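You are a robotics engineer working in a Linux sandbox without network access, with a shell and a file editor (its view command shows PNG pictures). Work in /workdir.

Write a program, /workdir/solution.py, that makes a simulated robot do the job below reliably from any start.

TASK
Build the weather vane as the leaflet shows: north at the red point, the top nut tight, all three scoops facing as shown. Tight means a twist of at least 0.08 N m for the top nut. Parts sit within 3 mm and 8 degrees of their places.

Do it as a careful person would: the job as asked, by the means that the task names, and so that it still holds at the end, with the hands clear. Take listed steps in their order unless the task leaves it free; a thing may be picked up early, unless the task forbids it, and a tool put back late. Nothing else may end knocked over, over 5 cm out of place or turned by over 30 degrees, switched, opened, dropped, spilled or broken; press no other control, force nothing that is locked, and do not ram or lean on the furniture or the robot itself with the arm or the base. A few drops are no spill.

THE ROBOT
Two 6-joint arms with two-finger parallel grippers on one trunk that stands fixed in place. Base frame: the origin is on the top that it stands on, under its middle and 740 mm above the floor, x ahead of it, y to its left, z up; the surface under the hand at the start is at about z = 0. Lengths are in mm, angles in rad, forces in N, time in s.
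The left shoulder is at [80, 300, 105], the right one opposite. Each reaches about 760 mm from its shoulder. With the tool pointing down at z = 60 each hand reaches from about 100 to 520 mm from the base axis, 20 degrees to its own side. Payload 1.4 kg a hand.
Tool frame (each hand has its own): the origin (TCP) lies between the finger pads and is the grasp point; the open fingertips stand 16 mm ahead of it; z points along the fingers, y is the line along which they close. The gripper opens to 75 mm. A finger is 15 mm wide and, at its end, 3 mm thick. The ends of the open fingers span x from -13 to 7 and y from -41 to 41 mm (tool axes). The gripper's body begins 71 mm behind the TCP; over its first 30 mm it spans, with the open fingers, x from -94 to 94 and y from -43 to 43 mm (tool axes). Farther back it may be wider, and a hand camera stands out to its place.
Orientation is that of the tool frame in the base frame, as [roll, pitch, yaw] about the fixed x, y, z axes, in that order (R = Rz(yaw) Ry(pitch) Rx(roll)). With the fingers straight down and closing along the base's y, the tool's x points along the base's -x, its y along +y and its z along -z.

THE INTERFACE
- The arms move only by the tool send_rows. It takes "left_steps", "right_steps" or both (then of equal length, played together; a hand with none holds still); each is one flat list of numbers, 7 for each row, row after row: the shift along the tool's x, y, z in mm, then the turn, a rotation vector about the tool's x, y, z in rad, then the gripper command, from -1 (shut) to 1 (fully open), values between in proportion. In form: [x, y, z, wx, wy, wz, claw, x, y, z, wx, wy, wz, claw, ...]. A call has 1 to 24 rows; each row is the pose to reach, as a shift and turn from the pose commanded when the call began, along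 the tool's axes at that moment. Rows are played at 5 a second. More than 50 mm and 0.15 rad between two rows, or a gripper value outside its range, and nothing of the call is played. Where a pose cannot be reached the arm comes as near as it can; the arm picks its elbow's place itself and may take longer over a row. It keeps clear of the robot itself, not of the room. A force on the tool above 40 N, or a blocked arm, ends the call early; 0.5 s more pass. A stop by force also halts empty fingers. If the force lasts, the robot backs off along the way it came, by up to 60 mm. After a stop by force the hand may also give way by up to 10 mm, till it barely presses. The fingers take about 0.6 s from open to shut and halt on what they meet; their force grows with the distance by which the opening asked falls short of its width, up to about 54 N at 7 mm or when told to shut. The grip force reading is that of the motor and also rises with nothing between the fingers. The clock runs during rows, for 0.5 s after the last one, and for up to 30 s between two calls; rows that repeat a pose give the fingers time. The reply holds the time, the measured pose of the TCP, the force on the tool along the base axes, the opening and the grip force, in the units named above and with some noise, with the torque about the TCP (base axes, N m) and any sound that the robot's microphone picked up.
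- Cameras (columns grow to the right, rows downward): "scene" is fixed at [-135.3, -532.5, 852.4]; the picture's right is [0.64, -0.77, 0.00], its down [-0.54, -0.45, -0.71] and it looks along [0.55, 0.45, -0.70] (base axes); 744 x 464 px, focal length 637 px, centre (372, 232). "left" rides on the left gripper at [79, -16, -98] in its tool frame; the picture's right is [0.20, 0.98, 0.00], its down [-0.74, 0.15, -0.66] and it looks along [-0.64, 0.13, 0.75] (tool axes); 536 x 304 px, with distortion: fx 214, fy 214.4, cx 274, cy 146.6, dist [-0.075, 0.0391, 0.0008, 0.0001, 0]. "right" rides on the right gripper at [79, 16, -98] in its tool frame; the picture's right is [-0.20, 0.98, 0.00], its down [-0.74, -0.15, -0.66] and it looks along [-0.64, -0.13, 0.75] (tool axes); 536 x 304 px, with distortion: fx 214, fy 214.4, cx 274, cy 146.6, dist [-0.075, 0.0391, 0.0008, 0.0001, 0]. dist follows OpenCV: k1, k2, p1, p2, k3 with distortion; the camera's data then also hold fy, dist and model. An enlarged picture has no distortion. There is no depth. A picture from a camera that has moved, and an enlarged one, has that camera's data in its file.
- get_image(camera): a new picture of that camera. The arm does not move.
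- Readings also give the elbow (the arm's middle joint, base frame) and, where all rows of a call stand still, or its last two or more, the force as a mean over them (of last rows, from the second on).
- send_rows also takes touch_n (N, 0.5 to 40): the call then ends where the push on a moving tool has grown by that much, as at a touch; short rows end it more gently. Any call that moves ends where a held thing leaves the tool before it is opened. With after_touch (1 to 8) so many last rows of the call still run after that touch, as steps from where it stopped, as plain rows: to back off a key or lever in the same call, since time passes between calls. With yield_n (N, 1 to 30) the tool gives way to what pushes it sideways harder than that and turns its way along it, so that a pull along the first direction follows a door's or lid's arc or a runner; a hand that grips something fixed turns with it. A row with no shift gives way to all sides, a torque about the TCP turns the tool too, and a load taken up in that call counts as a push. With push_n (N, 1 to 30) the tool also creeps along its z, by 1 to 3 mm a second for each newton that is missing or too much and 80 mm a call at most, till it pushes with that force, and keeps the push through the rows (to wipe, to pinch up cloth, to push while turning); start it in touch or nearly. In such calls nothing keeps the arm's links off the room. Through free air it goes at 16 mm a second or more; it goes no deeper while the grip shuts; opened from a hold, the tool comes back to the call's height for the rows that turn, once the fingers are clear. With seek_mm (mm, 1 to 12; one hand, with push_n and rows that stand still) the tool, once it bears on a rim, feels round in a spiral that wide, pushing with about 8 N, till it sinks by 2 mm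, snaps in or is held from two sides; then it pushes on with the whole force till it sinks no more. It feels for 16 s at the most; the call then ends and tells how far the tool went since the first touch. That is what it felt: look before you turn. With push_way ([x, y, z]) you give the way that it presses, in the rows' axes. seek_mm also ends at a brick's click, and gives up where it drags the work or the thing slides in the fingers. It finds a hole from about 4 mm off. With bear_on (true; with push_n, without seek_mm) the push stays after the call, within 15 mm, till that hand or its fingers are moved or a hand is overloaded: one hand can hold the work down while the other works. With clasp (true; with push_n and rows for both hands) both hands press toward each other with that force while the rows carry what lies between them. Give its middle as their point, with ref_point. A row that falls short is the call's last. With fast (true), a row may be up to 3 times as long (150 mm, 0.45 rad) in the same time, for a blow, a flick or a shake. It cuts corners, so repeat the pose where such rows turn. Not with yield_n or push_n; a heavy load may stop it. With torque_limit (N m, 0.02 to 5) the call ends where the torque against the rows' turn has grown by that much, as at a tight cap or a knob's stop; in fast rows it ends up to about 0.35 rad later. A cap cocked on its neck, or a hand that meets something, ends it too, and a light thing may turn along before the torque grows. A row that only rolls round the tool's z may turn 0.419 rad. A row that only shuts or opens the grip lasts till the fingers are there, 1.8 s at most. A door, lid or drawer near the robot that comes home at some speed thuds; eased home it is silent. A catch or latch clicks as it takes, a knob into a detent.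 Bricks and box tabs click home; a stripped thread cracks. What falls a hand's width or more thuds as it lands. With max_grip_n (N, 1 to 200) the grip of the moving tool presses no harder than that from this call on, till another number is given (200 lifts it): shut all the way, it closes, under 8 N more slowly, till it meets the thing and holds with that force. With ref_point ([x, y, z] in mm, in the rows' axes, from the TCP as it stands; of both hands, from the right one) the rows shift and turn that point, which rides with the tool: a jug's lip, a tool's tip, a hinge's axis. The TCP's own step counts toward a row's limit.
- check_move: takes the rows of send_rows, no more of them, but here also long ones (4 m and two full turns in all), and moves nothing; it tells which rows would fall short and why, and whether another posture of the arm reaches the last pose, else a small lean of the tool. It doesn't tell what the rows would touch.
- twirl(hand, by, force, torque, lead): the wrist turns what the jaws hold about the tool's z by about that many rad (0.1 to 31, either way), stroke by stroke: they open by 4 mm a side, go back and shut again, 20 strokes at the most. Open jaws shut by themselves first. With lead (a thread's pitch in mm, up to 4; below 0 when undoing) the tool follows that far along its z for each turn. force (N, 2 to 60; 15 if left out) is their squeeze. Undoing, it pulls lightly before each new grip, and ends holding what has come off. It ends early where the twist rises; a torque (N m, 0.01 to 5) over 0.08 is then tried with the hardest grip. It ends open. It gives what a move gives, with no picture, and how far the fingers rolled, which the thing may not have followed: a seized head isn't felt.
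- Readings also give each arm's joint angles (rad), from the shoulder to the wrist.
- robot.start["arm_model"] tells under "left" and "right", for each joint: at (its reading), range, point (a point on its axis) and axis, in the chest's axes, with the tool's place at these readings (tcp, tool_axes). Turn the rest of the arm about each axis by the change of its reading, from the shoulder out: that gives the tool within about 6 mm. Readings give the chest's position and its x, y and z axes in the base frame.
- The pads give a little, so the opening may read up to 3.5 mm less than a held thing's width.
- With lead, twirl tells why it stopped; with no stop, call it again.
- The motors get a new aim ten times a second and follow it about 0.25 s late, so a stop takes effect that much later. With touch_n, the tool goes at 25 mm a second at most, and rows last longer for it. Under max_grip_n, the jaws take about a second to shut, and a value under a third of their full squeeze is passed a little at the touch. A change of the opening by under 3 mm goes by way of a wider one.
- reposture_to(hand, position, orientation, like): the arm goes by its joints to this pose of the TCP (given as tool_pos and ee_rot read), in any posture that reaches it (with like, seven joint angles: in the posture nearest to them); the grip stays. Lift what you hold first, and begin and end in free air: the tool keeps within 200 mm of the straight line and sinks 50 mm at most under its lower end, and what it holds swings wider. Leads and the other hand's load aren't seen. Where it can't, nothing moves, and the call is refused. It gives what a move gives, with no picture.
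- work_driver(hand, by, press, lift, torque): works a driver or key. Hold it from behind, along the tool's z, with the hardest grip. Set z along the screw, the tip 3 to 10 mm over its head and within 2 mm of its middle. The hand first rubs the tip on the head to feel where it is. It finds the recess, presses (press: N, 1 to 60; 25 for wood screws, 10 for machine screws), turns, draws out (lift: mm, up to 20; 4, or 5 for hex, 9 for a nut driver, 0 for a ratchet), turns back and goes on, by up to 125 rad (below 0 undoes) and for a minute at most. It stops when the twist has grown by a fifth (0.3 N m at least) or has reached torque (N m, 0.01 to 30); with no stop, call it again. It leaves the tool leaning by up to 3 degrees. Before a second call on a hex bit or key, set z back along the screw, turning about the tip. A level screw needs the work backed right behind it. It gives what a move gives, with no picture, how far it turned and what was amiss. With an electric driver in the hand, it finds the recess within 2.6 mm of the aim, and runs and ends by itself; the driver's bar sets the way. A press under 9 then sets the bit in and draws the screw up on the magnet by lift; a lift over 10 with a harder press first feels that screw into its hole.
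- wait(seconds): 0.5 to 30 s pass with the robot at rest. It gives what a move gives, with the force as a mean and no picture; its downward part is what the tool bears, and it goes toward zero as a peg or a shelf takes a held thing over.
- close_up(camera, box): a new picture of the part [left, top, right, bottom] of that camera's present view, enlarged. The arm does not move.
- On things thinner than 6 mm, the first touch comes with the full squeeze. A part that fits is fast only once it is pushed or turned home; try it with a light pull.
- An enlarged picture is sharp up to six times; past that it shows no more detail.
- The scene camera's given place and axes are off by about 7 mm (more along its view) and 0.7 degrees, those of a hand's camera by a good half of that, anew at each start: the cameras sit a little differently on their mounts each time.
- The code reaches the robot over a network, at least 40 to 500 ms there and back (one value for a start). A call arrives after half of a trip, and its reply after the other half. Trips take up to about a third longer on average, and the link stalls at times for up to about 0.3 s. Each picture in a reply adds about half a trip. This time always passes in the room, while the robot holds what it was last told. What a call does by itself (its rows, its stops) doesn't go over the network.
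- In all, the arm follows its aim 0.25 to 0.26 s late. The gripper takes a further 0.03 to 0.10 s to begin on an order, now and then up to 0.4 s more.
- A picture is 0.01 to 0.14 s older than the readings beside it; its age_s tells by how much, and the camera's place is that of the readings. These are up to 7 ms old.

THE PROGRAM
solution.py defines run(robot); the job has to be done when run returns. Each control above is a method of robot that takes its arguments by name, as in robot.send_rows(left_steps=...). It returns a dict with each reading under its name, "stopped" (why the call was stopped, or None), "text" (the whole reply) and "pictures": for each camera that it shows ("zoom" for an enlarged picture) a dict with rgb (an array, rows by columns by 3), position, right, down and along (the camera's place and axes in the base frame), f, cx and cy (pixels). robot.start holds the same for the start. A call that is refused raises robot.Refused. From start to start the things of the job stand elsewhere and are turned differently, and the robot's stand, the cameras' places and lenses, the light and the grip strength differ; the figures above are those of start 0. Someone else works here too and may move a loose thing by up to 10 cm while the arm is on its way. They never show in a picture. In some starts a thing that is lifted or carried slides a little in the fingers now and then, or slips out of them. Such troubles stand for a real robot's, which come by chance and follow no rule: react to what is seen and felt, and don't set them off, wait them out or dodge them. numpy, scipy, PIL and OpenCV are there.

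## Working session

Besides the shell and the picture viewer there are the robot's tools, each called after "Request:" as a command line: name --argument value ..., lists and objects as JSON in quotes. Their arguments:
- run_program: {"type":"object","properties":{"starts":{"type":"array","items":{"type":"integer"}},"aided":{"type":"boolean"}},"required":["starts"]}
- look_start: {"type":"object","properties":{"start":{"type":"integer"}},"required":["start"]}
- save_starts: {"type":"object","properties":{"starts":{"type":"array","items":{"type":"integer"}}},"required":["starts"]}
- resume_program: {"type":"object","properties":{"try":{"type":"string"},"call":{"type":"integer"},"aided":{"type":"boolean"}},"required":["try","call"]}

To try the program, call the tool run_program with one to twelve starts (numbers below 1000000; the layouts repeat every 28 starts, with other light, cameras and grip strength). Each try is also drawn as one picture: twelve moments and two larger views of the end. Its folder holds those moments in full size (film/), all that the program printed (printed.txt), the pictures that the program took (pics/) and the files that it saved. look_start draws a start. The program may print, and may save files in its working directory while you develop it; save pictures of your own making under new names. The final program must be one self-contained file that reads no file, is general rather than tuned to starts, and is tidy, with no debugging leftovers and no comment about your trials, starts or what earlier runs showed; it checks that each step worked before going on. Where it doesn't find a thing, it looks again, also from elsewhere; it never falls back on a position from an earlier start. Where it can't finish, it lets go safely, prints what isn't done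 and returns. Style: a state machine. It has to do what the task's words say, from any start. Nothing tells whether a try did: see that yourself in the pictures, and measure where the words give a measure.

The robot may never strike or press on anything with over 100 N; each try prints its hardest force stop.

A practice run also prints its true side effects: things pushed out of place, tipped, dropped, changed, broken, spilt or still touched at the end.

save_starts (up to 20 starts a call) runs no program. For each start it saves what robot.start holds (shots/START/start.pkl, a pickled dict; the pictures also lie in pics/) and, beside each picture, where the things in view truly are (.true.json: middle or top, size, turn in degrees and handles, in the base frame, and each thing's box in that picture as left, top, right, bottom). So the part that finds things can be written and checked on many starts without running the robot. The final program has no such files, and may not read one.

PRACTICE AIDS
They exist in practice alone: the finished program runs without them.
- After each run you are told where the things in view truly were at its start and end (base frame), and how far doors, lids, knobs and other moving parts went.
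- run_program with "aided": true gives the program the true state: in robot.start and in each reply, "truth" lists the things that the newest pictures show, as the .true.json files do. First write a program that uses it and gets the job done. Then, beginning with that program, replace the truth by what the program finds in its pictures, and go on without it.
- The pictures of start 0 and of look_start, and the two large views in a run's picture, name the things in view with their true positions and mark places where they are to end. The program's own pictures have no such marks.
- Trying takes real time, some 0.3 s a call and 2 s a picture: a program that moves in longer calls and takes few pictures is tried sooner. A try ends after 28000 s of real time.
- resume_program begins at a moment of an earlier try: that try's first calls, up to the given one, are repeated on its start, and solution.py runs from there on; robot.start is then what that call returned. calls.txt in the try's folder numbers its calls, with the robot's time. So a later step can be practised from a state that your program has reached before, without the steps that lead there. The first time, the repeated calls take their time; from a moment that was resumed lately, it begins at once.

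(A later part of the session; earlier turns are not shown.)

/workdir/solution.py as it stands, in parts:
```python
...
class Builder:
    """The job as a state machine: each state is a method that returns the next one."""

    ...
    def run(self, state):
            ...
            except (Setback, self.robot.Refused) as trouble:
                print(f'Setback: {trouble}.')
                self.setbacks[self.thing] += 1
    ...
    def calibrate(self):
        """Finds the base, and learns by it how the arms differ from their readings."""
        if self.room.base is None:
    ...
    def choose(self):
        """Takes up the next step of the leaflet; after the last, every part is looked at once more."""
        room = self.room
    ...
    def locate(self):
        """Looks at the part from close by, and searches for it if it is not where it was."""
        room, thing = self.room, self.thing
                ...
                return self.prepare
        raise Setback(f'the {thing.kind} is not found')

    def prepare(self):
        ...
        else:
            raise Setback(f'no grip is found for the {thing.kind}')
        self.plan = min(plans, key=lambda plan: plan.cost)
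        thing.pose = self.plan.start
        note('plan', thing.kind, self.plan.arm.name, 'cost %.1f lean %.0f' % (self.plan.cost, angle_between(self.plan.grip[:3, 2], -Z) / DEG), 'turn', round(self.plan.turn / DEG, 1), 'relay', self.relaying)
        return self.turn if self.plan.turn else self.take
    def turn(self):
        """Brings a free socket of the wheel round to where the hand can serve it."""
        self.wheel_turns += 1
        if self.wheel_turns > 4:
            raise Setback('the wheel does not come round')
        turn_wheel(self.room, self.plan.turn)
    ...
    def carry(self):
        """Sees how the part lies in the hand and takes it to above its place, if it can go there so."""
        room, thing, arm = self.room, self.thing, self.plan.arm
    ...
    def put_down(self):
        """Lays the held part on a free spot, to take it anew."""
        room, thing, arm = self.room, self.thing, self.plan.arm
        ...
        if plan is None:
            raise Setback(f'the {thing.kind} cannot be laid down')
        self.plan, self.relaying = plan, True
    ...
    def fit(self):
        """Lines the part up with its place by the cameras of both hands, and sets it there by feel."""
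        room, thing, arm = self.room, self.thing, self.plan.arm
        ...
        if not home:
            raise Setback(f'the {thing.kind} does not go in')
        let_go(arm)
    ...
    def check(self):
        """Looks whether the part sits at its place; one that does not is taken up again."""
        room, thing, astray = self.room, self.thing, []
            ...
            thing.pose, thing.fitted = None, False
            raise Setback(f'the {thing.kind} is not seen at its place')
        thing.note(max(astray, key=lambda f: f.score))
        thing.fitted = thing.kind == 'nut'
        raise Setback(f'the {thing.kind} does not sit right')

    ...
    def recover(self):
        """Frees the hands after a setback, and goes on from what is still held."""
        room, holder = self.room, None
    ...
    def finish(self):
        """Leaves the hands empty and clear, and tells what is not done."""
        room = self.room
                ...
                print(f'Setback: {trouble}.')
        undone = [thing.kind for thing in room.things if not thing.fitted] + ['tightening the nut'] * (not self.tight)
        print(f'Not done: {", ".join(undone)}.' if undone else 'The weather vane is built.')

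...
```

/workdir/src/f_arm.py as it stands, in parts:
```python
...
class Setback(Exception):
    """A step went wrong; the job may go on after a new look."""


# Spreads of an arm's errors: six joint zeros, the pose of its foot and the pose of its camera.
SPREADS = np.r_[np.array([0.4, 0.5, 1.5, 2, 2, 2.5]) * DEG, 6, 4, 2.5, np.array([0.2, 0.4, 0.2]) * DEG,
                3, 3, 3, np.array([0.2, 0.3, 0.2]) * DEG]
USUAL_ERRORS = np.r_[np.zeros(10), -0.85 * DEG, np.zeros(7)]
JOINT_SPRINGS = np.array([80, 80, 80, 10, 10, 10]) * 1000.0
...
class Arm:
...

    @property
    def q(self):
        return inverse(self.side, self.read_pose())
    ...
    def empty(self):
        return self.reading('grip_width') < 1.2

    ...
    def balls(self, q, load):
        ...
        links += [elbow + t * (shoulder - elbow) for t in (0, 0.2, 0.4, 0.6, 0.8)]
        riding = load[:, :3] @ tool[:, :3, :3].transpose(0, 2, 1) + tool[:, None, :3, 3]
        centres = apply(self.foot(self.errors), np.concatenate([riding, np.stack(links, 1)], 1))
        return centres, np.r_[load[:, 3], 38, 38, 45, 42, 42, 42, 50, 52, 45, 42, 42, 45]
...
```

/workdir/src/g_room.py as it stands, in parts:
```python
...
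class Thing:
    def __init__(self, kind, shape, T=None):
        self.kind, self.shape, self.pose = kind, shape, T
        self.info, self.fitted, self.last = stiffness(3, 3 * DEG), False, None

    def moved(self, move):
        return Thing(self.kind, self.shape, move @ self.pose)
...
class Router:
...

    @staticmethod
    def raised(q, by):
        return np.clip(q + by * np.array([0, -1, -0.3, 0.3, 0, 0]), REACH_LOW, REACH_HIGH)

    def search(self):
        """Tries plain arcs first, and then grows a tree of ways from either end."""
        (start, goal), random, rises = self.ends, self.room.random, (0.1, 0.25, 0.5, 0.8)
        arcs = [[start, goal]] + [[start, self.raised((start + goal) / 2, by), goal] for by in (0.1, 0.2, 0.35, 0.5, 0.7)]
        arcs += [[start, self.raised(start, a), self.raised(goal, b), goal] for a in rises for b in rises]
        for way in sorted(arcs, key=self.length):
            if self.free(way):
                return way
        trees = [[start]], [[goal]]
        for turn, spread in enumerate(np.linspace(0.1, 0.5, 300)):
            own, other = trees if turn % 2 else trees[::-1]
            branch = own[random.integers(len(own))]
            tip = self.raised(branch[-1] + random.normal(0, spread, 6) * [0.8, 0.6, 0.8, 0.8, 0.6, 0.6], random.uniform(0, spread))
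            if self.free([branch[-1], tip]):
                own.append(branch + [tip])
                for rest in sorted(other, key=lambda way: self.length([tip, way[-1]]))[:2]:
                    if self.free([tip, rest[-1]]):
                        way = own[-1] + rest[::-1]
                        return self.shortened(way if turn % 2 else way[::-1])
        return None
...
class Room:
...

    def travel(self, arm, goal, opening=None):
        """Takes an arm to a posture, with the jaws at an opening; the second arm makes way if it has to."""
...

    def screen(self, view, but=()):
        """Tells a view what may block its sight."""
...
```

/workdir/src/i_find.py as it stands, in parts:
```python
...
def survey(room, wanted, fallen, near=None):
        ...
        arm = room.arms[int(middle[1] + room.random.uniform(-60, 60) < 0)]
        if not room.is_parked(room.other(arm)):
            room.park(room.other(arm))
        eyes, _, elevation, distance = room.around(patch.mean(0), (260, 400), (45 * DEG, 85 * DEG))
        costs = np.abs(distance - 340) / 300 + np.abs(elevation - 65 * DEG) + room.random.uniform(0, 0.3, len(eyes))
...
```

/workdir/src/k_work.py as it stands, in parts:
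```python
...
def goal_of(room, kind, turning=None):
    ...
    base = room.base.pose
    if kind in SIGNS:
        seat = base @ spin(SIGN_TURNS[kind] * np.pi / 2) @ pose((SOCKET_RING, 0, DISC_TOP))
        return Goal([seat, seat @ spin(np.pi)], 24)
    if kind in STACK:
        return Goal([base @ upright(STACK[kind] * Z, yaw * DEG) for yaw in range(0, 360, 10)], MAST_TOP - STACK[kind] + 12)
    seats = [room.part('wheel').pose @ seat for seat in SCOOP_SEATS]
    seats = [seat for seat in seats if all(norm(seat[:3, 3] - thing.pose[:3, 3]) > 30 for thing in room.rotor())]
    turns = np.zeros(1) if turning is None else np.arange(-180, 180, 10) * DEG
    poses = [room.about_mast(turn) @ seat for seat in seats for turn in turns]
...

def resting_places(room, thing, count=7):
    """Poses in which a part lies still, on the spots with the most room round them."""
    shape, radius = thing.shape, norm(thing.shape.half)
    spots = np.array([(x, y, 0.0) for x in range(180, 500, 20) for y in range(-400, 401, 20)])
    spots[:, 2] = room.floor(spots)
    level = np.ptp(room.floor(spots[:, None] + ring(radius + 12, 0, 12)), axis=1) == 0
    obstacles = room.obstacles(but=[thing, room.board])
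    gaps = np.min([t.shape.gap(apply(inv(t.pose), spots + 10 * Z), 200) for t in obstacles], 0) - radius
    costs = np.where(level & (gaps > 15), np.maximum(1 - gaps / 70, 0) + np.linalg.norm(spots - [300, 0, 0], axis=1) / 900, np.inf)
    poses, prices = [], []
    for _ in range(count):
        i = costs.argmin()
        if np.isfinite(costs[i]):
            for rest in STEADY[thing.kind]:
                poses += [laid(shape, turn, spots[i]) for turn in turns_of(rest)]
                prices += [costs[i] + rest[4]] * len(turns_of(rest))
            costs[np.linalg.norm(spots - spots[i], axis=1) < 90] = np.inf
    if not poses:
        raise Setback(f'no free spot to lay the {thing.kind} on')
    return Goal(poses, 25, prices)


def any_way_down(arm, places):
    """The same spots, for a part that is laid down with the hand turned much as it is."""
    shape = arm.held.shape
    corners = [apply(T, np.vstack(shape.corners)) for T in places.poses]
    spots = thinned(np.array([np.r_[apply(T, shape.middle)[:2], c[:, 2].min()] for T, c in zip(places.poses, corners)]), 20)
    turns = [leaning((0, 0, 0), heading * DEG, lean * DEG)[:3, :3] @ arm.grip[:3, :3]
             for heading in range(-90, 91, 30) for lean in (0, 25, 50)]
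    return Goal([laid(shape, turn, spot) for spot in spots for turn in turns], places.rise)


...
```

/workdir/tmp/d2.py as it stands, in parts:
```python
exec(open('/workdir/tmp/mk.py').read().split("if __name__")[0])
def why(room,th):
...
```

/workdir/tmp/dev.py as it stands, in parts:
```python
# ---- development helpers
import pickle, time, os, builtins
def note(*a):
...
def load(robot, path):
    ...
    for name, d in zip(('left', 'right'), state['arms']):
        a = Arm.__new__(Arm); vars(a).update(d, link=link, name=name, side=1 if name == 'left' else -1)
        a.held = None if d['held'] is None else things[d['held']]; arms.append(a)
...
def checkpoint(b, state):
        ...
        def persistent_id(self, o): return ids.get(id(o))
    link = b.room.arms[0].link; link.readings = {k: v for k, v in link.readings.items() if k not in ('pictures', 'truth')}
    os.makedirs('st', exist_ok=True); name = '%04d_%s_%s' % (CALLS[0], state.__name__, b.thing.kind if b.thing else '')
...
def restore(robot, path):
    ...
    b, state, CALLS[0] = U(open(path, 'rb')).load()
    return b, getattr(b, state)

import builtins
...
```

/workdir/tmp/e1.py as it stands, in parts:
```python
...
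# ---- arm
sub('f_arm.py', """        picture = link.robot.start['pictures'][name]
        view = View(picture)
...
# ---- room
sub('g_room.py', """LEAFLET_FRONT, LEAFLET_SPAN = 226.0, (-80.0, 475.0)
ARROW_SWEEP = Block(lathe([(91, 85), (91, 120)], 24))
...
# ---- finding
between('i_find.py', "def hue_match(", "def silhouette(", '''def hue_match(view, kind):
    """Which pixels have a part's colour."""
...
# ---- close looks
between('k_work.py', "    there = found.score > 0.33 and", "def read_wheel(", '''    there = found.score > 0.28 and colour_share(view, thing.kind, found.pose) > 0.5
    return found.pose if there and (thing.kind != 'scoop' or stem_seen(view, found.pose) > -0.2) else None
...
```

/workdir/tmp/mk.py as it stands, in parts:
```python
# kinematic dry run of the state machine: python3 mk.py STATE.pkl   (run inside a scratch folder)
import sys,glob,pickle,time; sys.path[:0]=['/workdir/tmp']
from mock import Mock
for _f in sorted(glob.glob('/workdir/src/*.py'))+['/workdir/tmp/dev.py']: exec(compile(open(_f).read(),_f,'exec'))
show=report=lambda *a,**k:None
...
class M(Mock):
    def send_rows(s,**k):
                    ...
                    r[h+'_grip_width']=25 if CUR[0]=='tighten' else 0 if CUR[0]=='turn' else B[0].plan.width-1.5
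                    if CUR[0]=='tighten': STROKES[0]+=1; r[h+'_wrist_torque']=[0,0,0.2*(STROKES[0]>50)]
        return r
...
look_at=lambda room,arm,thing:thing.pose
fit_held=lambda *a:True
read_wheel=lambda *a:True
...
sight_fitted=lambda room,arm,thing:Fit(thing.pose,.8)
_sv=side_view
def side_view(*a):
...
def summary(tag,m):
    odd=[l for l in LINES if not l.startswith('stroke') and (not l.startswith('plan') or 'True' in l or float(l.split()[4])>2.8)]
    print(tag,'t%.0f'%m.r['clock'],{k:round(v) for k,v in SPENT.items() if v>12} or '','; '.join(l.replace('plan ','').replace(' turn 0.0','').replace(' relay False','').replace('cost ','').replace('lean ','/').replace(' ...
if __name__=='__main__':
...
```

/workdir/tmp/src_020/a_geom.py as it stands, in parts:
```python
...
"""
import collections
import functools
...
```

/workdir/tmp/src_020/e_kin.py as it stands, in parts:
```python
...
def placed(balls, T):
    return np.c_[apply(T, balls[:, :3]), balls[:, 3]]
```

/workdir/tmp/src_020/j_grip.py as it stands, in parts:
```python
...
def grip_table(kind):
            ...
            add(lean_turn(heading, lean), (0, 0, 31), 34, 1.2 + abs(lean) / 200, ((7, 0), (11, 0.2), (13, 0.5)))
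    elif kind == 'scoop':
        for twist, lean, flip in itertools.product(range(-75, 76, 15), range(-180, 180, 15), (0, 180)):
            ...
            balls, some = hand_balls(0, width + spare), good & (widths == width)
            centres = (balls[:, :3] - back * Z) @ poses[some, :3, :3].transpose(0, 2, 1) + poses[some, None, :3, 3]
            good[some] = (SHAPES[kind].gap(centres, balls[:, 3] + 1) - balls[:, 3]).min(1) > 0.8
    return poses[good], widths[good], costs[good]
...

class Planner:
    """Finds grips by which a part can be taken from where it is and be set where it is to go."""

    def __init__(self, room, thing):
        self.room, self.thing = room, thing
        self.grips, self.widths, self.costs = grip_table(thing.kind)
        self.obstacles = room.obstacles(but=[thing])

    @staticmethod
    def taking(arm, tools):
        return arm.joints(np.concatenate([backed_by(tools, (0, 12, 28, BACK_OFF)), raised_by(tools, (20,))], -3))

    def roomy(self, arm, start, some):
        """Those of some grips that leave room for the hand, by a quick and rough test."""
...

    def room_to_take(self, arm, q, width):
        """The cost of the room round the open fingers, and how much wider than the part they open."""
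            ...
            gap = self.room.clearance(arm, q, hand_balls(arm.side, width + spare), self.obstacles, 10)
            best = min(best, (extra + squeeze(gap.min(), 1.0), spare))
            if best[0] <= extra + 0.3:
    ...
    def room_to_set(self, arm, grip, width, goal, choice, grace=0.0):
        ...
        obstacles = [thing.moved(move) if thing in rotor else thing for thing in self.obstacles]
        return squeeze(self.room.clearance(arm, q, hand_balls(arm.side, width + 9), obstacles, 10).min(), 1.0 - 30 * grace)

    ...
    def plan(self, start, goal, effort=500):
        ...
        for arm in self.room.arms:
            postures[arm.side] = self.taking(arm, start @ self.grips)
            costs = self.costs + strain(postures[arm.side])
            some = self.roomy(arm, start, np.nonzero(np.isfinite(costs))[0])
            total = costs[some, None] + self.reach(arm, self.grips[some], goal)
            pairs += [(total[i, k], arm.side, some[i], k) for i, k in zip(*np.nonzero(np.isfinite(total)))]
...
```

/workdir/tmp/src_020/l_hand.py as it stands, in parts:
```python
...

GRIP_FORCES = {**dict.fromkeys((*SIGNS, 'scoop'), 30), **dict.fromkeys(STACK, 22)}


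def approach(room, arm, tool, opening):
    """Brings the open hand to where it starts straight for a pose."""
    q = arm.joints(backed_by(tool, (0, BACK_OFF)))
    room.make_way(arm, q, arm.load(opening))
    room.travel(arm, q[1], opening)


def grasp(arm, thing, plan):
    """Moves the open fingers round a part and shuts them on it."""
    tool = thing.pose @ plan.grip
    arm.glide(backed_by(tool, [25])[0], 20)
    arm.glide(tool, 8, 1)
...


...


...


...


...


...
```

```bash
cd /workdir; cp -r src tmp/src_021; cat > tmp/e2.py <<'EOF'
import sys; sys.path.insert(0,'/workdir/tmp')
from ed import *
# ---- f_arm
sub('f_arm.py','''    """A step went wrong; the job may go on after a new look."""

''','''    """A step went wrong; the job may go on after a new look."""


class Refusal(Setback):
    """The robot would not make a move that was planned."""

''')
# ---- g_room
sub('g_room.py','''        self.info, self.fitted, self.last = stiffness(3, 3 * DEG), False, None
''','''        self.info, self.fitted, self.last = stiffness(3, 3 * DEG), False, None
        self.tries = []
''')
sub('g_room.py','''    @property
    def centre(self):''','''    def shunning(self, arm, tools):
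        """The cost of tool poses like those by which an arm has tried to take it before."""
        costs = np.zeros(len(tools))
        for side, T, cost in self.tries:
            apart = np.linalg.norm((tools - T)[:, :3] * [105, 105, 105, 1], axis=(1, 2))
            costs += (side == arm.side) * cost * np.maximum(1 - apart / 100, 0)
        return costs

    @property
    def centre(self):''')
between('g_room.py','    def travel(self','    @staticmethod\n    def parking','''    def travel(self, arm, goal, opening=None, onward=()):
        """Takes an arm to a posture, with the jaws at an opening, provided that it could go onward from there."""
        opening = arm.opening if opening is None else opening
        if opening < arm.opening:
            arm.set_jaws(opening)
        route = self.route(arm, goal)
        if route is None and self.send_away(self.other(arm)):
            route = self.route(arm, goal)
        if route is None:
            raise Setback(f'no free way for the {arm.name} arm')
        if len(onward) and not arm.allows(np.vstack([route, onward])):
            raise Refusal(f'the {arm.name} arm would come too close to the robot')
        arm.follow(route, 30 if arm.held else 45, 2 * (opening == arm.opening))
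        if opening > arm.opening:
            arm.set_jaws(opening)

''')
between('g_room.py','    @staticmethod\n    def parking','    def screen(','''    @staticmethod
    def parking(arm):
        return np.array([0.45 * arm.side, -0.35, 1.6, 1.1, 0, 0])

    def park(self, arm):
        route = self.route(arm, self.parking(arm))
        if route is None:
            raise Setback(f'no free way for the {arm.name} arm')
        arm.follow(route)

    def send_away(self, arm):
        """Parks an arm, unless it is parked or holds a part. Returns whether it has moved."""
        idle = not arm.held and np.abs(arm.q - self.parking(arm)).max() > 0.1
        if idle:
            self.park(arm)
        return idle

    def make_way(self, arm, postures, load):
        """Sends the second arm away if it is near the postures that an arm is going to take."""
        if self.gaps(*arm.balls(postures, load), [self.bulk(self.other(arm).body())]).min() < 18:
            self.send_away(self.other(arm))

''')
sub('i_find.py','''        if not room.is_parked(room.other(arm)):
            room.park(room.other(arm))
''','''        room.send_away(room.other(arm))
''')
# ---- h_cal
s=open('/workdir/src/h_cal.py').read()
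s+='''

def follow_base(room, arm):
    """Looks whether the base has been shifted, and with it all that stands on it."""
    base = room.base.pose
    points = apply(base, ring(80, DISC_TOP + 1, 12))
    eyes, _, _, distance = room.around(base[:3, 3], (270, 400), (35 * DEG, 75 * DEG))
    if room.visit(arm, points, eyes, distance / 400, margin=25):
        found = fit_base(room.screen(arm.look(points, 30), [room.base]), [base], 45)
        place = upright((*found.pose[:2, 3], BOARD_TOP), azimuth(found.pose[:3, 0]))
        step = difference(place, base)
        note('base shift', round(found.score, 2), step * [1, 1, 1, 57, 57, 57])
        if found.score > 0.42 and (norm(step[:3]) > 3 or abs(step[5]) > 1.5 * DEG):
            for thing in [room.base] + [thing for thing in room.things if thing.fitted]:
                thing.pose = place @ inv(base) @ thing.pose
'''
open('/workdir/src/h_cal.py','w').write(s)
# ---- j_grip
between('j_grip.py',"    if kind in SIGNS:\n        for heading","    elif kind == 'scoop':",'''    if kind in SIGNS:
        for heading, lean, (height, cost) in itertools.product((90, 270), range(-90, 91, 10), ((33, 0), (39, 0.7))):
            add(lean_turn(heading, lean), (0, 0, height), 5, cost + abs(lean - 10) / 90, ((6, 0), (11, 0.3)))
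        for heading, lean, (height, cost) in itertools.product((0, 180), range(-120, 121, 10), ((31, 1.2), (22, 1.4))):
            add(lean_turn(heading, lean), (0, 0, height), 34, cost + abs(lean) / 200, ((7, 0), (11, 0.2), (13, 0.5)))
            if 70 <= abs(lean) <= 110:
                add(lean_turn(heading, lean), (0, 0, height), 34, cost + abs(abs(lean) - 90) / 40, ((15.5, 1), (17, 1.3)))
''')
between('j_grip.py','class Planner:','    @staticmethod\n    def taking','''class Planner:
    """Finds grips by which a part can be taken from where it is and be set where it is to go.

    A daring one lets the hand brush what is near, and come within the sweep of the arrow.
    """

    def __init__(self, room, thing, daring=False):
        self.room, self.thing, self.least = room, thing, -1.5 if daring else 1.0
        self.grips, self.widths, self.costs = grip_table(thing.kind)
        self.obstacles = [t for t in room.obstacles(but=[thing]) if not (daring and t.kind == 'sweep')]

''')
between('j_grip.py','    def roomy(','    def room_to_take','''    def ways_to_take(self, arm, start):
        """The grips that may serve, by a quick test of the room for the hand; and the costs and postures of all."""
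        postures = self.taking(arm, start @ self.grips)
        costs = self.costs + strain(postures) + self.thing.shunning(arm, start @ self.grips)
        for width in np.unique(self.widths):
            balls, some = hand_balls(arm.side, width + 8), np.nonzero((self.widths == width) & np.isfinite(costs))[0]
            balls = np.vstack([balls[:-45:3], balls[-45:]])
            if len(some):
                gaps = self.room.gaps(carried(balls, start @ self.grips[some]), balls[:, 3], self.obstacles, 2)
                costs[some[gaps <= self.least]] = np.inf
        return np.nonzero(np.isfinite(costs))[0], costs, postures

''')
sub('j_grip.py','squeeze(gap.min(), 1.0), spare','squeeze(gap.min(), self.least), spare')
sub('j_grip.py','''        return squeeze(self.room.clearance(arm, q, hand_balls(arm.side, width + 9), obstacles, 10).min(), 1.0 - 30 * grace)''',
'''        gap = self.room.clearance(arm, q, hand_balls(arm.side, width + 9), obstacles, 10).min()
        return squeeze(gap, self.least - 30 * grace)''')
sub('j_grip.py','''            postures[arm.side] = self.taking(arm, start @ self.grips)
            costs = self.costs + strain(postures[arm.side])
            some = self.roomy(arm, start, np.nonzero(np.isfinite(costs))[0])
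''','''            some, costs, postures[arm.side] = self.ways_to_take(arm, start)
''')
sub('j_grip.py','''            centres = (balls[:, :3] - back * Z) @ poses[some, :3, :3].transpose(0, 2, 1) + poses[some, None, :3, 3]
''','''            centres = carried(balls, poses[some] @ pose(-back * Z))
''')
sub('e_kin.py','''    return np.c_[apply(T, balls[:, :3]), balls[:, 3]]
''','''    return np.c_[apply(T, balls[:, :3]), balls[:, 3]]


def carried(balls, poses):
    """The centres (n, balls, 3) of balls that are carried to each of n poses."""
    return balls[:, :3] @ poses[:, :3, :3].transpose(0, 2, 1) + poses[:, None, :3, 3]
''')
sub('f_arm.py','''        riding = load[:, :3] @ tool[:, :3, :3].transpose(0, 2, 1) + tool[:, None, :3, 3]
        centres = apply(self.foot(self.errors), np.concatenate([riding, np.stack(links, 1)], 1))''',
'''        centres = apply(self.foot(self.errors), np.concatenate([carried(load, tool), np.stack(links, 1)], 1))''')
s=open('/workdir/src/j_grip.py').read()
s+='''

class Handover:
    """Plans by which a part passes from the hand of the giver to the other one, and on to its goal."""

    SPARE = 16

    def __init__(self, planner, giver, goal):
        self.planner, self.room, self.goal = planner, planner.room, goal
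        self.giver, self.taker = giver, planner.room.other(giver)
        self.totals = planner.costs[:, None] + planner.reach(self.taker, planner.grips, goal)

    def apart(self, grip, width, some):
        """How far the taker, coming in for some of its grips, keeps from the giver, which then lets go and draws back."""
        held, left = (hand_balls(self.giver.side, width + spare) for spare in (0, 9))
        giving = Cloud(np.vstack([placed(held, grip)] + [placed(left, T) for T in backed_by(grip, (0, 15, 35))]))
        gaps, widths = np.full(len(some), 10.0), self.planner.widths[some]
        for width, (spare, back) in itertools.product(np.unique(widths), ((0, 0), (self.SPARE, 0), (self.SPARE, 25))):
            balls, alike = hand_balls(self.taker.side, width + spare), (widths == width) & (gaps > 0)
            centres = carried(balls, self.planner.grips[some[alike]] @ pose(-back * Z))
            gaps[alike] = np.minimum(gaps[alike], (giving.gap(centres, balls[:, 3] + 10) - balls[:, 3]).min(1))
        return gaps

    def meeting(self, grips, widths, count=5000):
        """A pose of the part, low over a free spot, at which both hands can hold it by their grips; or None."""
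        room, arms = self.room, (self.giver, self.taker)
        poses = np.tile(np.eye(4), (count, 1, 1))
        poses[:, :3, :3] = Rotation.from_quat(room.random.normal(size=(count, 4))).as_matrix()
        poses[:, :3, 3] = room.random.uniform((190, -260, 90), (430, 260, 330), (count, 3))
        q = [arm.joints(backed_by(poses @ grip, (0, BACK_OFF))) for arm, grip in zip(arms, grips)]
        over_vane = np.linalg.norm(poses[:, :2, 3] - room.base.pose[:2, 3], axis=1) < 130
        costs = strain(q[0]) + strain(q[1]) + poses[:, 2, 3] / 300 + over_vane
        loads = [hand_balls(arm.side, width + self.SPARE) for arm, width in zip(arms, widths)]
        obstacles = self.planner.obstacles + [Thing('sweep', ROTOR_SWEEP, room.base.pose)]

        def roomy(i, own, other):
            links = room.bulk(arms[other].body(q[other][i], np.zeros((0, 4))))
            return room.clearance(arms[own], q[own][i], loads[own], obstacles + [links]).min() > 18

        return next((poses[i] for i in np.argsort(costs)[:80] if np.isfinite(costs[i]) and roomy(i, 0, 1) and roomy(i, 1, 0)), None)

    def plan(self, grip, width):
        """The taker's plan, which starts at the meeting of the hands, if the giver has this grip; or None."""
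        planner, costs = self.planner, self.totals.min(1)
        some = np.argsort(costs)[:min(np.isfinite(costs).sum(), 300)]
        extras = {i: squeeze(gap, 0.5) for i, gap in zip(some, self.apart(grip, width, some)) if gap > 0.5}
        meetings = 0
        for i in sorted(extras, key=lambda i: costs[i] + extras[i])[:40]:
            settings = [(self.totals[i, k] + planner.room_to_set(self.taker, planner.grips[i], planner.widths[i], self.goal, k), k)
                        for k in np.argsort(self.totals[i])[:4] if np.isfinite(self.totals[i, k])]
            cost, k = min(settings)
            if np.isfinite(cost) and meetings < 5:
                meetings, meeting = meetings + 1, self.meeting((grip, planner.grips[i]), (width, planner.widths[i]))
                if meeting is not None:
                    return Plan(self.taker, meeting, planner.grips[i], planner.widths[i], self.SPARE, self.goal, k, cost + extras[i])
        return None


def plan_handover(planner, start, goal):
    """A plan that picks a part up so that the other hand can take it over, or None."""
    plans = []
    for arm in planner.room.arms:
        some, costs, postures = planner.ways_to_take(arm, start)
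        ways = [(i, *planner.room_to_take(arm, postures[i], planner.widths[i])) for i in sorted(some, key=costs.item)[:80]]
        ways = sorted((costs[i] + cost, i, spare) for i, cost, spare in ways if np.isfinite(cost))
        handover = Handover(planner, arm, goal) if ways else None
        for cost, i, spare in ways[:4] + ways[4:40:4]:
            onward = handover.plan(planner.grips[i], planner.widths[i])
            if onward:
                ending = Goal([onward.seat], onward.rise, turns=onward.turn)
                plans.append(Plan(arm, start, planner.grips[i], planner.widths[i], spare, ending, 0, cost + onward.cost))
                break
    return min(plans, key=lambda plan: plan.cost, default=None)
'''
open('/workdir/src/j_grip.py','w').write(s)
# ---- k_work
between('k_work.py','def resting_places','def any_way_down','''def resting_places(room, thing, count=7):
    """Poses in which a part lies still, on the spots with the most room round them."""
    shape, radius = thing.shape, norm(thing.shape.half)
    obstacles = room.obstacles(but=[thing, room.board])

    def apart(points):
        return np.min([t.shape.gap(apply(inv(t.pose), points), 200) for t in obstacles], 0)

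    def lies_free(T, level):
        points = apply(T, shape.filling[:, :3])
        return room.floor(points).max() <= level and apart(points).min() > 8

    spots = np.array([(x, y, 0.0) for x in range(180, 500, 20) for y in range(-400, 401, 20)])
    spots[:, 2] = room.floor(spots)
    even = np.ptp(room.floor(spots[:, None] + ring(min(radius, 35) + 10, 0, 12)), axis=1) == 0
    gaps = apart(spots + 10 * Z)
    costs = np.maximum(1 - (gaps - radius) / 70, 0) + np.linalg.norm(spots - [300, 0, 0], axis=1) / 900
    costs[~even | (gaps < min(radius, 35) + 12)] = np.inf
    places = []
    for _ in range(count):
        i = costs.argmin()
        if np.isfinite(costs[i]):
            ways = [(laid(shape, turn, spots[i]), costs[i] + rest[4]) for rest in STEADY[thing.kind] for turn in turns_of(rest)]
            places += [way for way in ways if lies_free(way[0], spots[i, 2])]
            costs[np.linalg.norm(spots - spots[i], axis=1) < 90] = np.inf
    if not places:
        raise Setback(f'no free spot to lay the {thing.kind} on')
    return Goal([T for T, _ in places], 25, [cost for _, cost in places])


''')
# ---- l_hand
between('l_hand.py','GRIP_FORCES =','def lift(','''GRIP_FORCES = {**dict.fromkeys((*SIGNS, 'scoop'), 30), **dict.fromkeys(STACK, 22)}


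def approach(room, arm, tool, opening):
    """Brings the open hand to where it starts straight for a pose."""
    q = arm.joints(backed_by(tool, (BACK_OFF, BACK_OFF / 2, 0)))
    if slack(q).min() < 0:
        raise Refusal(f'the {arm.name} arm cannot reach that far')
    room.make_way(arm, q, arm.load(opening))
    room.travel(arm, q[0], opening, q[1:])


def line_up(room, thing, plan):
    """Brings the open hand in front of a part, until its camera sees the part where the hand is aimed."""
    for _ in range(3):
        approach(room, plan.arm, thing.pose @ plan.grip, plan.width + plan.spare)
        seen = look_at(room, plan.arm, thing)
        miss = np.inf if seen is None else norm(apply(seen, thing.shape.middle) - thing.centre)
        if miss > 14:
            break
        thing.pose = seen
        if miss < 5:
            return
    raise Setback(f'the {thing.kind} is not where it was')


def grasp(room, thing, plan):
    """Moves the open fingers round a part and shuts them on it; for a low grip they feel their way to the floor."""
    arm, tool = plan.arm, thing.pose @ plan.grip
    balls = placed(finger_pair(plan.width), tool)
    height = (balls[:, 2] - balls[:, 3] - room.floor(balls[:, :3])).min()
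    hover = shifted(tool, 4 * Z) if height < 3.5 else tool
    arm.glide(backed_by(hover, [25])[0], 20)
    arm.glide(hover, 8, 1)
    arm.settle(hover, 1.2)
    if height < 3.5:
        arm.glide(shifted(arm.aimed, -(height + 6.5) * Z), 4, 1)
    arm.set_jaws(0, 2, max_grip_n=GRIP_FORCES[thing.kind])
    report(arm, 'shut')
    width = arm.reading('grip_width')
    if arm.empty or not plan.width - 5 < width < plan.width + 2.5:
        raise Setback(f'the fingers have missed the {thing.kind}')
    offset = difference(inv(tool) @ arm.tool, np.eye(4)) * [1, 0, 1, 0, 1, 0]
    arm.held, arm.grip = thing, inv(plan.grip @ nudged(np.eye(4), offset))


''')
sub('l_hand.py','''    guide.go(stage(3, 0, 5))
    guide.relax()
    return True
''','''    beside = guide.go(stage(3, 0, 5)) < -6.5
    guide.relax()
    return not beside
''')
sub('l_hand.py','''def lay_down(arm, seat):
    guide = Guide(arm, seat)
    guide.go(Guide.stage(6, 4), Guide.stage(4, 0, 1))
    guide.relax()
''','''def lay_down(arm, seat):
    guide = Guide(arm, seat)
    guide.go(Guide.stage(6, 4), Guide.stage(4, 0, 1))
    guide.relax()


def lower(room, arm):
    """Brings the held part straight down, as far as there is room."""
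    q = arm.joints(raised_by(arm.aimed, -np.arange(0, 400, 3)))
    free = slack(q) > 0
    free[free] = room.clearance(arm, q[free], arm.load(), room.obstacles(arm)) > 0
    arm.follow(q[:max(np.argmin(np.r_[free, False]), 1)], 10, 1)
''')
sub('l_hand.py','STROKE_STEP, ROW_TURN, NUT_TRAVEL, TIGHT_RISE = 5 * DEG, 0.13, 6.0, 0.12','''STROKE_STEP, ROW_TURN, NUT_TRAVEL = 5 * DEG, 0.13, 6.0
# The fingers slip on the nut at about three times the twist that is asked for, well short of turning the base.
TIGHTENING_GRIP, TIGHT_TWIST = 28, 0.085''')
between('l_hand.py','def tighten_nut','# ---------------------------------------------------------------- turning the wheel','''def tighten_nut(room):
    """Turns the nut down stroke by stroke, until the last strokes meet enough more twist than the free ones."""
    nut, stage = room.part('nut'), Guide.stage
    seat = room.base.pose @ pose(STACK['nut'] * Z)
    height = float(np.clip(nut.pose[2, 3] - seat[2, 3], 0, NUT_TRAVEL))
    arm, grip, start, span, postures = plan_strokes(room, shifted(seat, 3 * Z))
    room.make_way(arm, postures, arm.load(40))
    start, rows = shifted(start, -3 * Z), int(span / ROW_TURN) + 1
    tool = shifted(start, height * Z) @ grip
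    approach(room, arm, tool, 40)
    arm.glide(backed_by(tool, [25])[0], 20)
    arm.glide(tool, 8, 1)
    arm.grip = inv(grip)
    guide, free, last, tight = Guide(arm, start), [], [], False
    for _ in range(1 if height > 4 else 4):
        guide.go(stage(rows, height, turn=-span * Z))
        free.append(arm.reading('wrist_torque')[2])
        guide.go(stage(rows, height), rest=0)
    for _ in range(int((NUT_TRAVEL + 3) * 2 * np.pi / span)):
        arm.set_jaws(0, 1, max_grip_n=TIGHTENING_GRIP)
        if abs(arm.reading('grip_width') - 25) > 3:
            raise Setback('the fingers have missed the nut')
        height = max(height - span / (2 * np.pi), 0)
        guide.go(stage(rows, height, 1, turn=-span * Z))
        (free if height > 2 else last).append(arm.reading('wrist_torque')[2])
        note('stroke', round(height, 1), 'torque', arm.reading('wrist_torque')[2], 'idle', round(np.median(free), 3))
        guide.go(stage(1, height, turn=-(span - 2 * DEG) * Z), rest=0)
        arm.set_jaws(40)
        nut.pose = shifted(seat, height * Z)
        tight = height == 0 and len(last) > 3 and np.mean(last[-4:]) - np.median(free) > TIGHT_TWIST
        if tight:
            break
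        guide.go(stage(rows, height), rest=0)
    withdraw(room, arm)
    if not tight:
        raise Setback('the nut does not come tight')


''')
sub('l_hand.py','''            room.make_way(arm, q, arm.load(0))
''','''            room.send_away(room.other(arm))
''')
EOF
python3 tmp/e2.py
cat > src/m_states.py <<'EOF'


# ---------------------------------------------------------------- the job

class Builder:
    """The job as a state machine: each state is a method that returns the next one."""

    MOST_STATES, MOST_SETBACKS, MOST_SETBACKS_A_PART = 600, 40, 12

    def __init__(self, robot):
        link = Link(robot)
        self.robot, self.room = robot, Room([Arm(link, 'left'), Arm(link, 'right')])
        self.troubles = Setback, robot.Refused, ValueError
        self.calibrated = self.tight = self.relaying = False
        self.thing = self.plan = self.failed = self.unreviewed = None
        self.fit_tries = self.wheel_turns = self.handovers = 0
        self.setbacks, self.relays = collections.Counter(), collections.Counter()

    @property
    def holder(self):
        return next((arm for arm in self.room.arms if arm.held), None)

    def run(self, state):
        for _ in range(self.MOST_STATES):
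            try:
                checkpoint(self, state)
                state = state()
            except self.troubles as trouble:
                print(f'Setback: {trouble}.')
                note(traceback.format_exc() if isinstance(trouble, ValueError) else '')
                self.setbacks[self.thing] += 1
                if self.setbacks[self.thing] > self.MOST_SETBACKS_A_PART or self.setbacks.total() > self.MOST_SETBACKS:
                    break
                self.failed, state = state, self.recover
            if state is None:
                break
        self.finish()

    def calibrate(self):
        """Finds the base, and learns by it how the arms differ from their readings."""
        if self.room.base is None:
            find_base(self.room)
        for arm in self.room.arms:
            learn_arm(self.room, arm)
            self.room.park(arm)
        self.calibrated = True
        return self.survey

    def survey(self):
        survey(self.room, self.room.things, False)
        return self.choose

    def choose(self):
        """Takes up the next step of the leaflet; after the last, every part is looked at once more."""
        room = self.room
        if room.part('nut').fitted and not self.tight:
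            self.thing = room.part('nut')
            return self.tighten
        todo = [thing for thing in room.things if not thing.fitted]
        if todo:
            alike = [thing for thing in todo if thing.kind == todo[0].kind]
            self.thing, self.wheel_turns = min(alike, key=lambda t: (self.setbacks[t], t.pose is None)), 0
            self.unreviewed = None
            if self.thing.kind == 'scoop':
                find_wheel(room)
            return self.locate
        if self.unreviewed is None:
            self.unreviewed = room.things[::-1]
        if not self.unreviewed:
            return None
        self.thing = self.unreviewed[0]
        return self.check

    def locate(self):
        """Looks at the part from close by, and searches for it if it is not where it was."""
        room, thing = self.room, self.thing
        for fallen in (None, thing.last is not None, True):
            if fallen is not None:
                survey(room, [thing], fallen, thing.last)
            if thing.pose is not None and inspect(room, thing):
                return self.prepare
        raise Setback(f'the {thing.kind} is not found')

    def prepare(self):
        """Chooses a hand and a grip that take the part to its place: at once, by way of a spot, or of the other hand."""
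        room, thing, best = self.room, self.thing, (np.inf, None, None)
        room.bound_leaflet()
        goal = goal_of(room, thing.kind, 0.6 + 1.5 * self.wheel_turns)
        either_end = thing.kind == 'sleeve' and thing.pose[2, 2] < 0.9
        starts = [thing.pose, thing.pose @ SLEEVE_FLIP] if either_end else [thing.pose]
        ways = (Planner.plan, 0), (plan_relay, 2 + 2 * self.relays[thing]), (plan_handover, 3)
        for daring, (way, extra) in itertools.product((False, True), ways):
            extra += 8 * daring
            for start in starts if best[0] > extra + 2 else []:
                plan = way(Planner(room, thing, daring), start, goal)
                if plan and plan.cost + extra < best[0]:
                    best = plan.cost + extra, plan, way
        if best[1] is None:
            thing.pose = None
            raise Setback(f'no grip is found for the {thing.kind}')
        self.plan, self.relaying, thing.pose = best[1], best[2] is plan_relay, best[1].start
        note('plan', thing.kind, self.plan.arm.name, 'cost %.1f lean %.0f' % (best[0], angle_between(self.plan.grip[:3, 2], -Z) / DEG), 'turn', round(self.plan.turn / DEG, 1), best[2].__name__)
        return self.turn if self.plan.turn else self.take

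    def turn(self):
        """Brings a free socket of the wheel round to where the hand can serve it."""
        self.wheel_turns += 1
        if self.wheel_turns > 4:
            raise Setback('the wheel does not come round')
        turn_wheel(self.room, self.plan.turn)
        find_wheel(self.room)
        return self.prepare

    def take(self):
        """Picks the part up. Should it have to be taken again, another grip is favoured."""
        room, thing, plan = self.room, self.thing, self.plan
        thing.tries.append((plan.arm.side, thing.pose @ plan.grip, 2))
        try:
            line_up(room, thing, plan)
        except Refusal:
            thing.tries.append((*thing.tries[-1][:2], 10))
            note('refused')
            if len(thing.tries) > 30:
                raise
            return self.prepare
        grasp(room, thing, plan)
        self.fit_tries = self.handovers = 0
        lift(room, plan.arm)
        return self.carry

    def carry(self):
        """Sees how the part lies in the hand and takes it to above its place, if it can go there so."""
        room, thing, arm = self.room, self.thing, self.holder
        seen = any(fit_held(room, arm, [arm.look(apply(arm.tool @ arm.grip, np.vstack(thing.shape.corners)), border)])
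                   for border in (20, 45))
        if self.relaying or self.fit_tries > 3 or not seen:
            return self.put_down
        planner, goal = Planner(room, thing), goal_of(room, thing.kind)
        plan = planner.plan_held(arm, goal)
        if (plan is None or plan.cost > 4) and self.handovers < 2:
            passing = Handover(planner, arm, goal).plan(inv(arm.grip), arm.reading('grip_width') + 1.5)
            if passing and (plan is None or passing.cost + 2 < plan.cost):
                self.plan = passing
                return self.hand_over
        if plan is None:
            return self.put_down
        self.plan = plan
        self.go_above()
        return self.fit

    def go_above(self):
        arm, plan = self.plan.arm, self.plan
        q = arm.joints(raised_by(plan.seat @ inv(arm.grip), (plan.rise, plan.rise / 2, 0)))
        self.room.make_way(arm, q, arm.load())
        self.room.travel(arm, q[0])

    def hand_over(self):
        """Holds the part out, and takes it with the other hand by a grip that suits its place."""
        room, thing, plan, giver = self.room, self.thing, self.plan, self.holder
        self.handovers += 1
        room.send_away(plan.arm)
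        room.travel(giver, giver.joints(plan.start @ inv(giver.grip)))
        fit_held(room, giver, [giver.look(apply(plan.start, np.vstack(thing.shape.corners)), 20)])
        thing.info = stiffness(2.5, 2 * DEG)
        approach(room, plan.arm, thing.pose @ plan.grip, plan.width + plan.spare)
        seen = look_at(room, plan.arm, thing)
        if seen is not None and norm(apply(seen, thing.shape.middle) - thing.centre) < 8:
            thing.pose = seen
        grasp(room, thing, plan)
        let_go(giver)
        giver.glide(backed_by(giver.aimed, [35])[0], 8)
        room.park(giver)
        return self.carry

    def put_down(self):
        """Lays the held part on a free spot, to take it anew."""
        room, thing, arm, planned = self.room, self.thing, self.holder, self.relaying
        planner, places = Planner(room, thing), resting_places(room, thing)
        if planned:
            places = Goal([self.plan.seat, *places.poses], places.rise, np.r_[-5, places.costs])
        plan = planner.plan_held(arm, places) or planner.plan_held(arm, any_way_down(arm, places))
        if plan is None:
            raise Setback(f'the {thing.kind} cannot be laid down')
        self.plan, self.relaying = plan, True
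        self.go_above()
        lay_down(arm, plan.seat)
        let_go(arm)
        thing.pose = plan.seat
        thing.last = thing.centre
        self.relays[thing] += 1
        withdraw(room, arm)
        if not planned or self.relays[thing] > 3:
            raise Setback(f'the {thing.kind} had to be laid down again')
        return self.locate

    def fit(self):
        """Lines the part up with its place by the cameras of both hands, and sets it there by feel."""
        room, thing, arm = self.room, self.thing, self.holder
        self.fit_tries += 1
        target = room.part('wheel') if thing.kind == 'scoop' else room.base
        plug = SCOOP_PLUG if thing.kind == 'scoop' else SIGN_PLUG if thing.kind in SIGNS else None
        top, foot = (plug.depth, plug.foot) if plug else (MAST_TOP - STACK[thing.kind], np.eye(4))
        place, seat = inv(target.pose) @ self.plan.seat, self.plan.seat
        mouth = shifted(seat @ foot, top * Z)
        postures = arm.joints(raised_by(seat @ inv(arm.grip), (self.plan.rise, top / 2, 0)))
        lookers = side_view(room, arm, postures, apply(mouth, box(16, 16, (-12, 25))))
        points = apply(mouth, box(24, 24, (-50, 40)) if thing.kind in STACK else box(44, 44, (-16, 50)))
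        for height in (top + 4, None):
            measure(room, arm, lookers, target, points)
            seat = target.pose @ place
            if height:
                arm.glide(shifted(seat, height * Z) @ inv(arm.grip), 4, 2)
        if plug:
            ways = tilt_ways(room, arm, seat, plug)
            home = plug_in(arm, seat, plug, ways[(self.fit_tries - 1) % len(ways)])
        elif thing.kind == 'nut':
            home, seat = start_nut(room, arm, seat), shifted(seat, NUT_TRAVEL * Z)
        else:
            home = thread_on(arm, seat, top)
        if not home:
            raise Setback(f'the {thing.kind} does not go in')
        let_go(arm)
        thing.pose, thing.fitted = seat, True
        withdraw(room, arm)
        return self.check

    def check(self):
        """Looks whether the part sits at its place; one that does not is taken up again."""
        room, thing, astray = self.room, self.thing, []
        for attempt in range(5):
            arm = room.arms[attempt] if attempt < 2 else visit_fitted(room, thing, attempt)
            found = sight_fitted(room, arm, thing) if arm else None
            if found:
                step = difference(found.pose, thing.pose)
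                if norm(step[:3]) < 2.6 and norm(step[3:5]) < 6 * DEG and (thing.kind in STACK or abs(step[5]) < 7 * DEG):
                    self.unreviewed = self.unreviewed and self.unreviewed[1:]
                    return self.choose
                astray.append(found)
        if thing.kind == 'nut':
            self.tight = False
        thing.last = thing.centre
        if len(astray) < 2:
            thing.pose, thing.fitted = None, False
            raise Setback(f'the {thing.kind} is not seen at its place')
        thing.note(max(astray, key=lambda f: f.score))
        thing.fitted = thing.kind == 'nut'
        raise Setback(f'the {thing.kind} does not sit right')

    def tighten(self):
        tighten_nut(self.room)
        self.tight = True
        return self.check

    def recover(self):
        """Frees the hands after a setback, and goes on from what is still held."""
        room, thing, holder = self.room, self.thing, self.holder
        lost = holder is not None and holder.empty
        if lost:
            thing.last, thing.pose, holder.held, holder = holder.tool[:3, 3], None, None, None
        for arm in room.arms:
            if arm is not holder and room.base is not None:
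                if arm.opening == 0 and not arm.empty:
                    let_go(arm)
                if room.clearance(arm, arm.q[None], arm.load(), room.obstacles(arm))[0] < 8:
                    withdraw(room, arm)
        if holder and self.failed != self.recover:
            lift(room, holder)
        if self.failed in (self.fit, self.check, self.tighten) and self.setbacks[thing] % 2 == 0:
            follow_base(room, room.other(holder))
        if lost and self.failed == self.fit:
            thing.pose, thing.fitted = self.plan.seat, True
            return self.check
        return self.carry if holder else self.choose if self.calibrated else self.calibrate

    def finish(self):
        """Leaves the hands empty and clear, and tells what is not done."""
        room = self.room
        if self.holder and not self.holder.empty:
            with contextlib.suppress(*self.troubles):
                self.put_down()
        for arm in room.arms:
            with contextlib.suppress(*self.troubles):
                if arm.held:
                    room.park(arm)
                    lower(room, arm)
            with contextlib.suppress(*self.troubles):
                if arm.opening == 0:
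                    let_go(arm)
                    withdraw(room, arm)
                room.park(arm)
        undone = [thing.kind for thing in room.things if not thing.fitted] + ['tightening the nut'] * (not self.tight)
        print(f'Not done: {", ".join(undone)}.' if undone else 'The weather vane is built.')


def run(robot):
    builder = Builder(robot)
    builder.run(builder.calibrate)
EOF
sed -i 's/^import collections$/import collections\nimport contextlib/' src/a_geom.py
sed -i 's/^import pickle, time, os, builtins/import pickle, time, os, builtins, traceback/' tmp/dev.py
python3 - <<'EOF'
s=open('/workdir/tmp/dev.py').read()
s=s.replace("name=name, side=1 if name == 'left' else -1)","name=name, side=1 if name == 'left' else -1, cast=np.zeros(2))")
s=s.replace("""    return b, getattr(b, state)
""","""    b.troubles = Setback, robot.Refused, ValueError
    for k, v in dict(failed=None, handovers=0, relays=collections.Counter()).items(): vars(b).setdefault(k, v)
    for t in b.room.things: vars(t).setdefault('tries', [])
    if not hasattr(b.room, 'clutter') and b.room.base: b.room.set_base(b.room.base.pose)
    for a in b.room.arms:
        if not hasattr(a, 'cast'): a.cast = CAST.get(a.name, np.zeros(2))
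    return b, getattr(b, state)
CAST = {}
""")
s=s.replace("""    link = b.room.arms[0].link; link.readings""","""    ids[id(b.troubles)] = 'robot'
    link = b.room.arms[0].link; link.readings""")
open('/workdir/tmp/dev.py','w').write(s)
s=open('/workdir/tmp/mock.py').read()
s+="    def check_move(s,**k): return dict(text='ok')\n"
open('/workdir/tmp/mock.py','w').write(s)
s=open('/workdir/tmp/mk.py').read()
s=s.replace("'True' in l or","not l.endswith(' plan') or").replace("if not l.startswith('stroke') and","if l and not l.startswith('stroke') and").replace(".replace(' relay False','')",".replace(' plan','')")
s=s.replace("fit_held=lambda *a:True","def fit_held(room,arm,views):\n    arm.held.pose=arm.tool@arm.grip; return True")
s=s.replace("0.2*(STROKES[0]>50)","0.2*(STROKES[0]>70)")
open('/workdir/tmp/mk.py','w').write(s)
EOF
cd tmp/m_start0; (timeout 550 python3 ../mk.py 0 17 8 > ../o1.txt 2>&1 &) ; timeout 550 python3 ../mk.py 2 12 25 2>&1 | tail -20; sleep 5; cat ../o1.txt | tail -20
```

```text
Setback: the south does not go in.
Setback: the south does not go in.
Setback: the south does not go in.
Not done: south, north, west, east, sleeve, arrow, wheel, nut, scoop, scoop, scoop, tightening the nut.
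2 t93  base shift 0.14 [ 41.   -28.98   0.     0.     0.     0.37]
Setback: the south does not go in.
Setback: the south does not go in.
Setback: the south does not go in.
Not done: south, north, west, east, sleeve, arrow, wheel, nut, scoop, scoop, scoop, tightening the nut.
12 t100  base shift 0.14 [ 41.54 -27.93   0.     0.     0.     0.6 ]
Setback: the south does not go in.
Setback: the south does not go in.
Setback: the south does not go in.
Not done: south, north, west, east, sleeve, arrow, wheel, nut, scoop, scoop, scoop, tightening the nut.
25 t104  base shift 0.16 [  6.5  -43.58   0.     0.     0.     0.56]
Setback: the south does not go in.
Setback: the south does not go in.
Setback: the south does not go in.
Not done: south, north, west, east, sleeve, arrow, wheel, nut, scoop, scoop, scoop, tightening the nut.
0 t100  base shift 0.14 [ 41.54 -27.93   0.     0.     0.     0.6 ]
Setback: the north does not go in.
Setback: the north does not go in.
Setback: the north does not go in.
Not done: north, west, east, sleeve, arrow, wheel, nut, scoop, scoop, scoop, tightening the nut.
17 t137  base shift 0.18 [ 27.43 -27.84   0.     0.     0.     0.89]
Setback: the south does not go in.
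Setback: the south does not go in.
Setback: the south does not go in.
Not done: south, north, west, east, sleeve, arrow, wheel, nut, scoop, scoop, scoop, tightening the nut.
8 t95  base shift 0.14 [ 41.46 -28.34   0.     0.     0.     0.42]
```

```bash
cd /workdir; sed -i 's/^_sv=side_view/_pi=plug_in; plug_in=lambda *a:_pi(*a) or True\n_sv=side_view/' tmp/mk.py; cd tmp/m_start0; (timeout 560 python3 ../mk.py 0 17 8 > ../o1.txt 2>&1 &) ; timeout 560 python3 ../mk.py 2 12 25 2>&1 | tail -20; sleep 5; cat ../o1.txt | tail -20
```

```text
Setback: the nut does not come tight.
Setback: the nut does not come tight.
Setback: the nut does not come tight.
Not done: scoop, scoop, scoop, tightening the nut.
2 t1238  base shift 0.26 [-23.25 -37.1    0.     0.     0.     0.1 ]
Setback: the nut does not come tight.
Setback: the nut does not come tight.
Setback: the nut does not come tight.
Not done: scoop, scoop, scoop, tightening the nut.
12 t1210  base shift 0.13 [58.58 10.    0.    0.    0.   -1.3 ]
The weather vane is built.
25 t775  scoop R 2.9 /64 turn 30.0
Setback: the nut does not come tight.
Setback: the nut does not come tight.
Setback: the nut does not come tight.
Not done: scoop, scoop, scoop, tightening the nut.
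0 t1209  base shift 0.14 [ 9.6  -5.47  0.    0.    0.    1.01]
The weather vane is built.
17 t759  arrow L 2.9 /30
Setback: the nut does not come tight.
Setback: the nut does not come tight.
Setback: the nut does not come tight.
Not done: scoop, scoop, scoop, tightening the nut.
8 t1212  base shift 0.19 [-24.37 -41.17   0.     0.     0.    -1.56]
```

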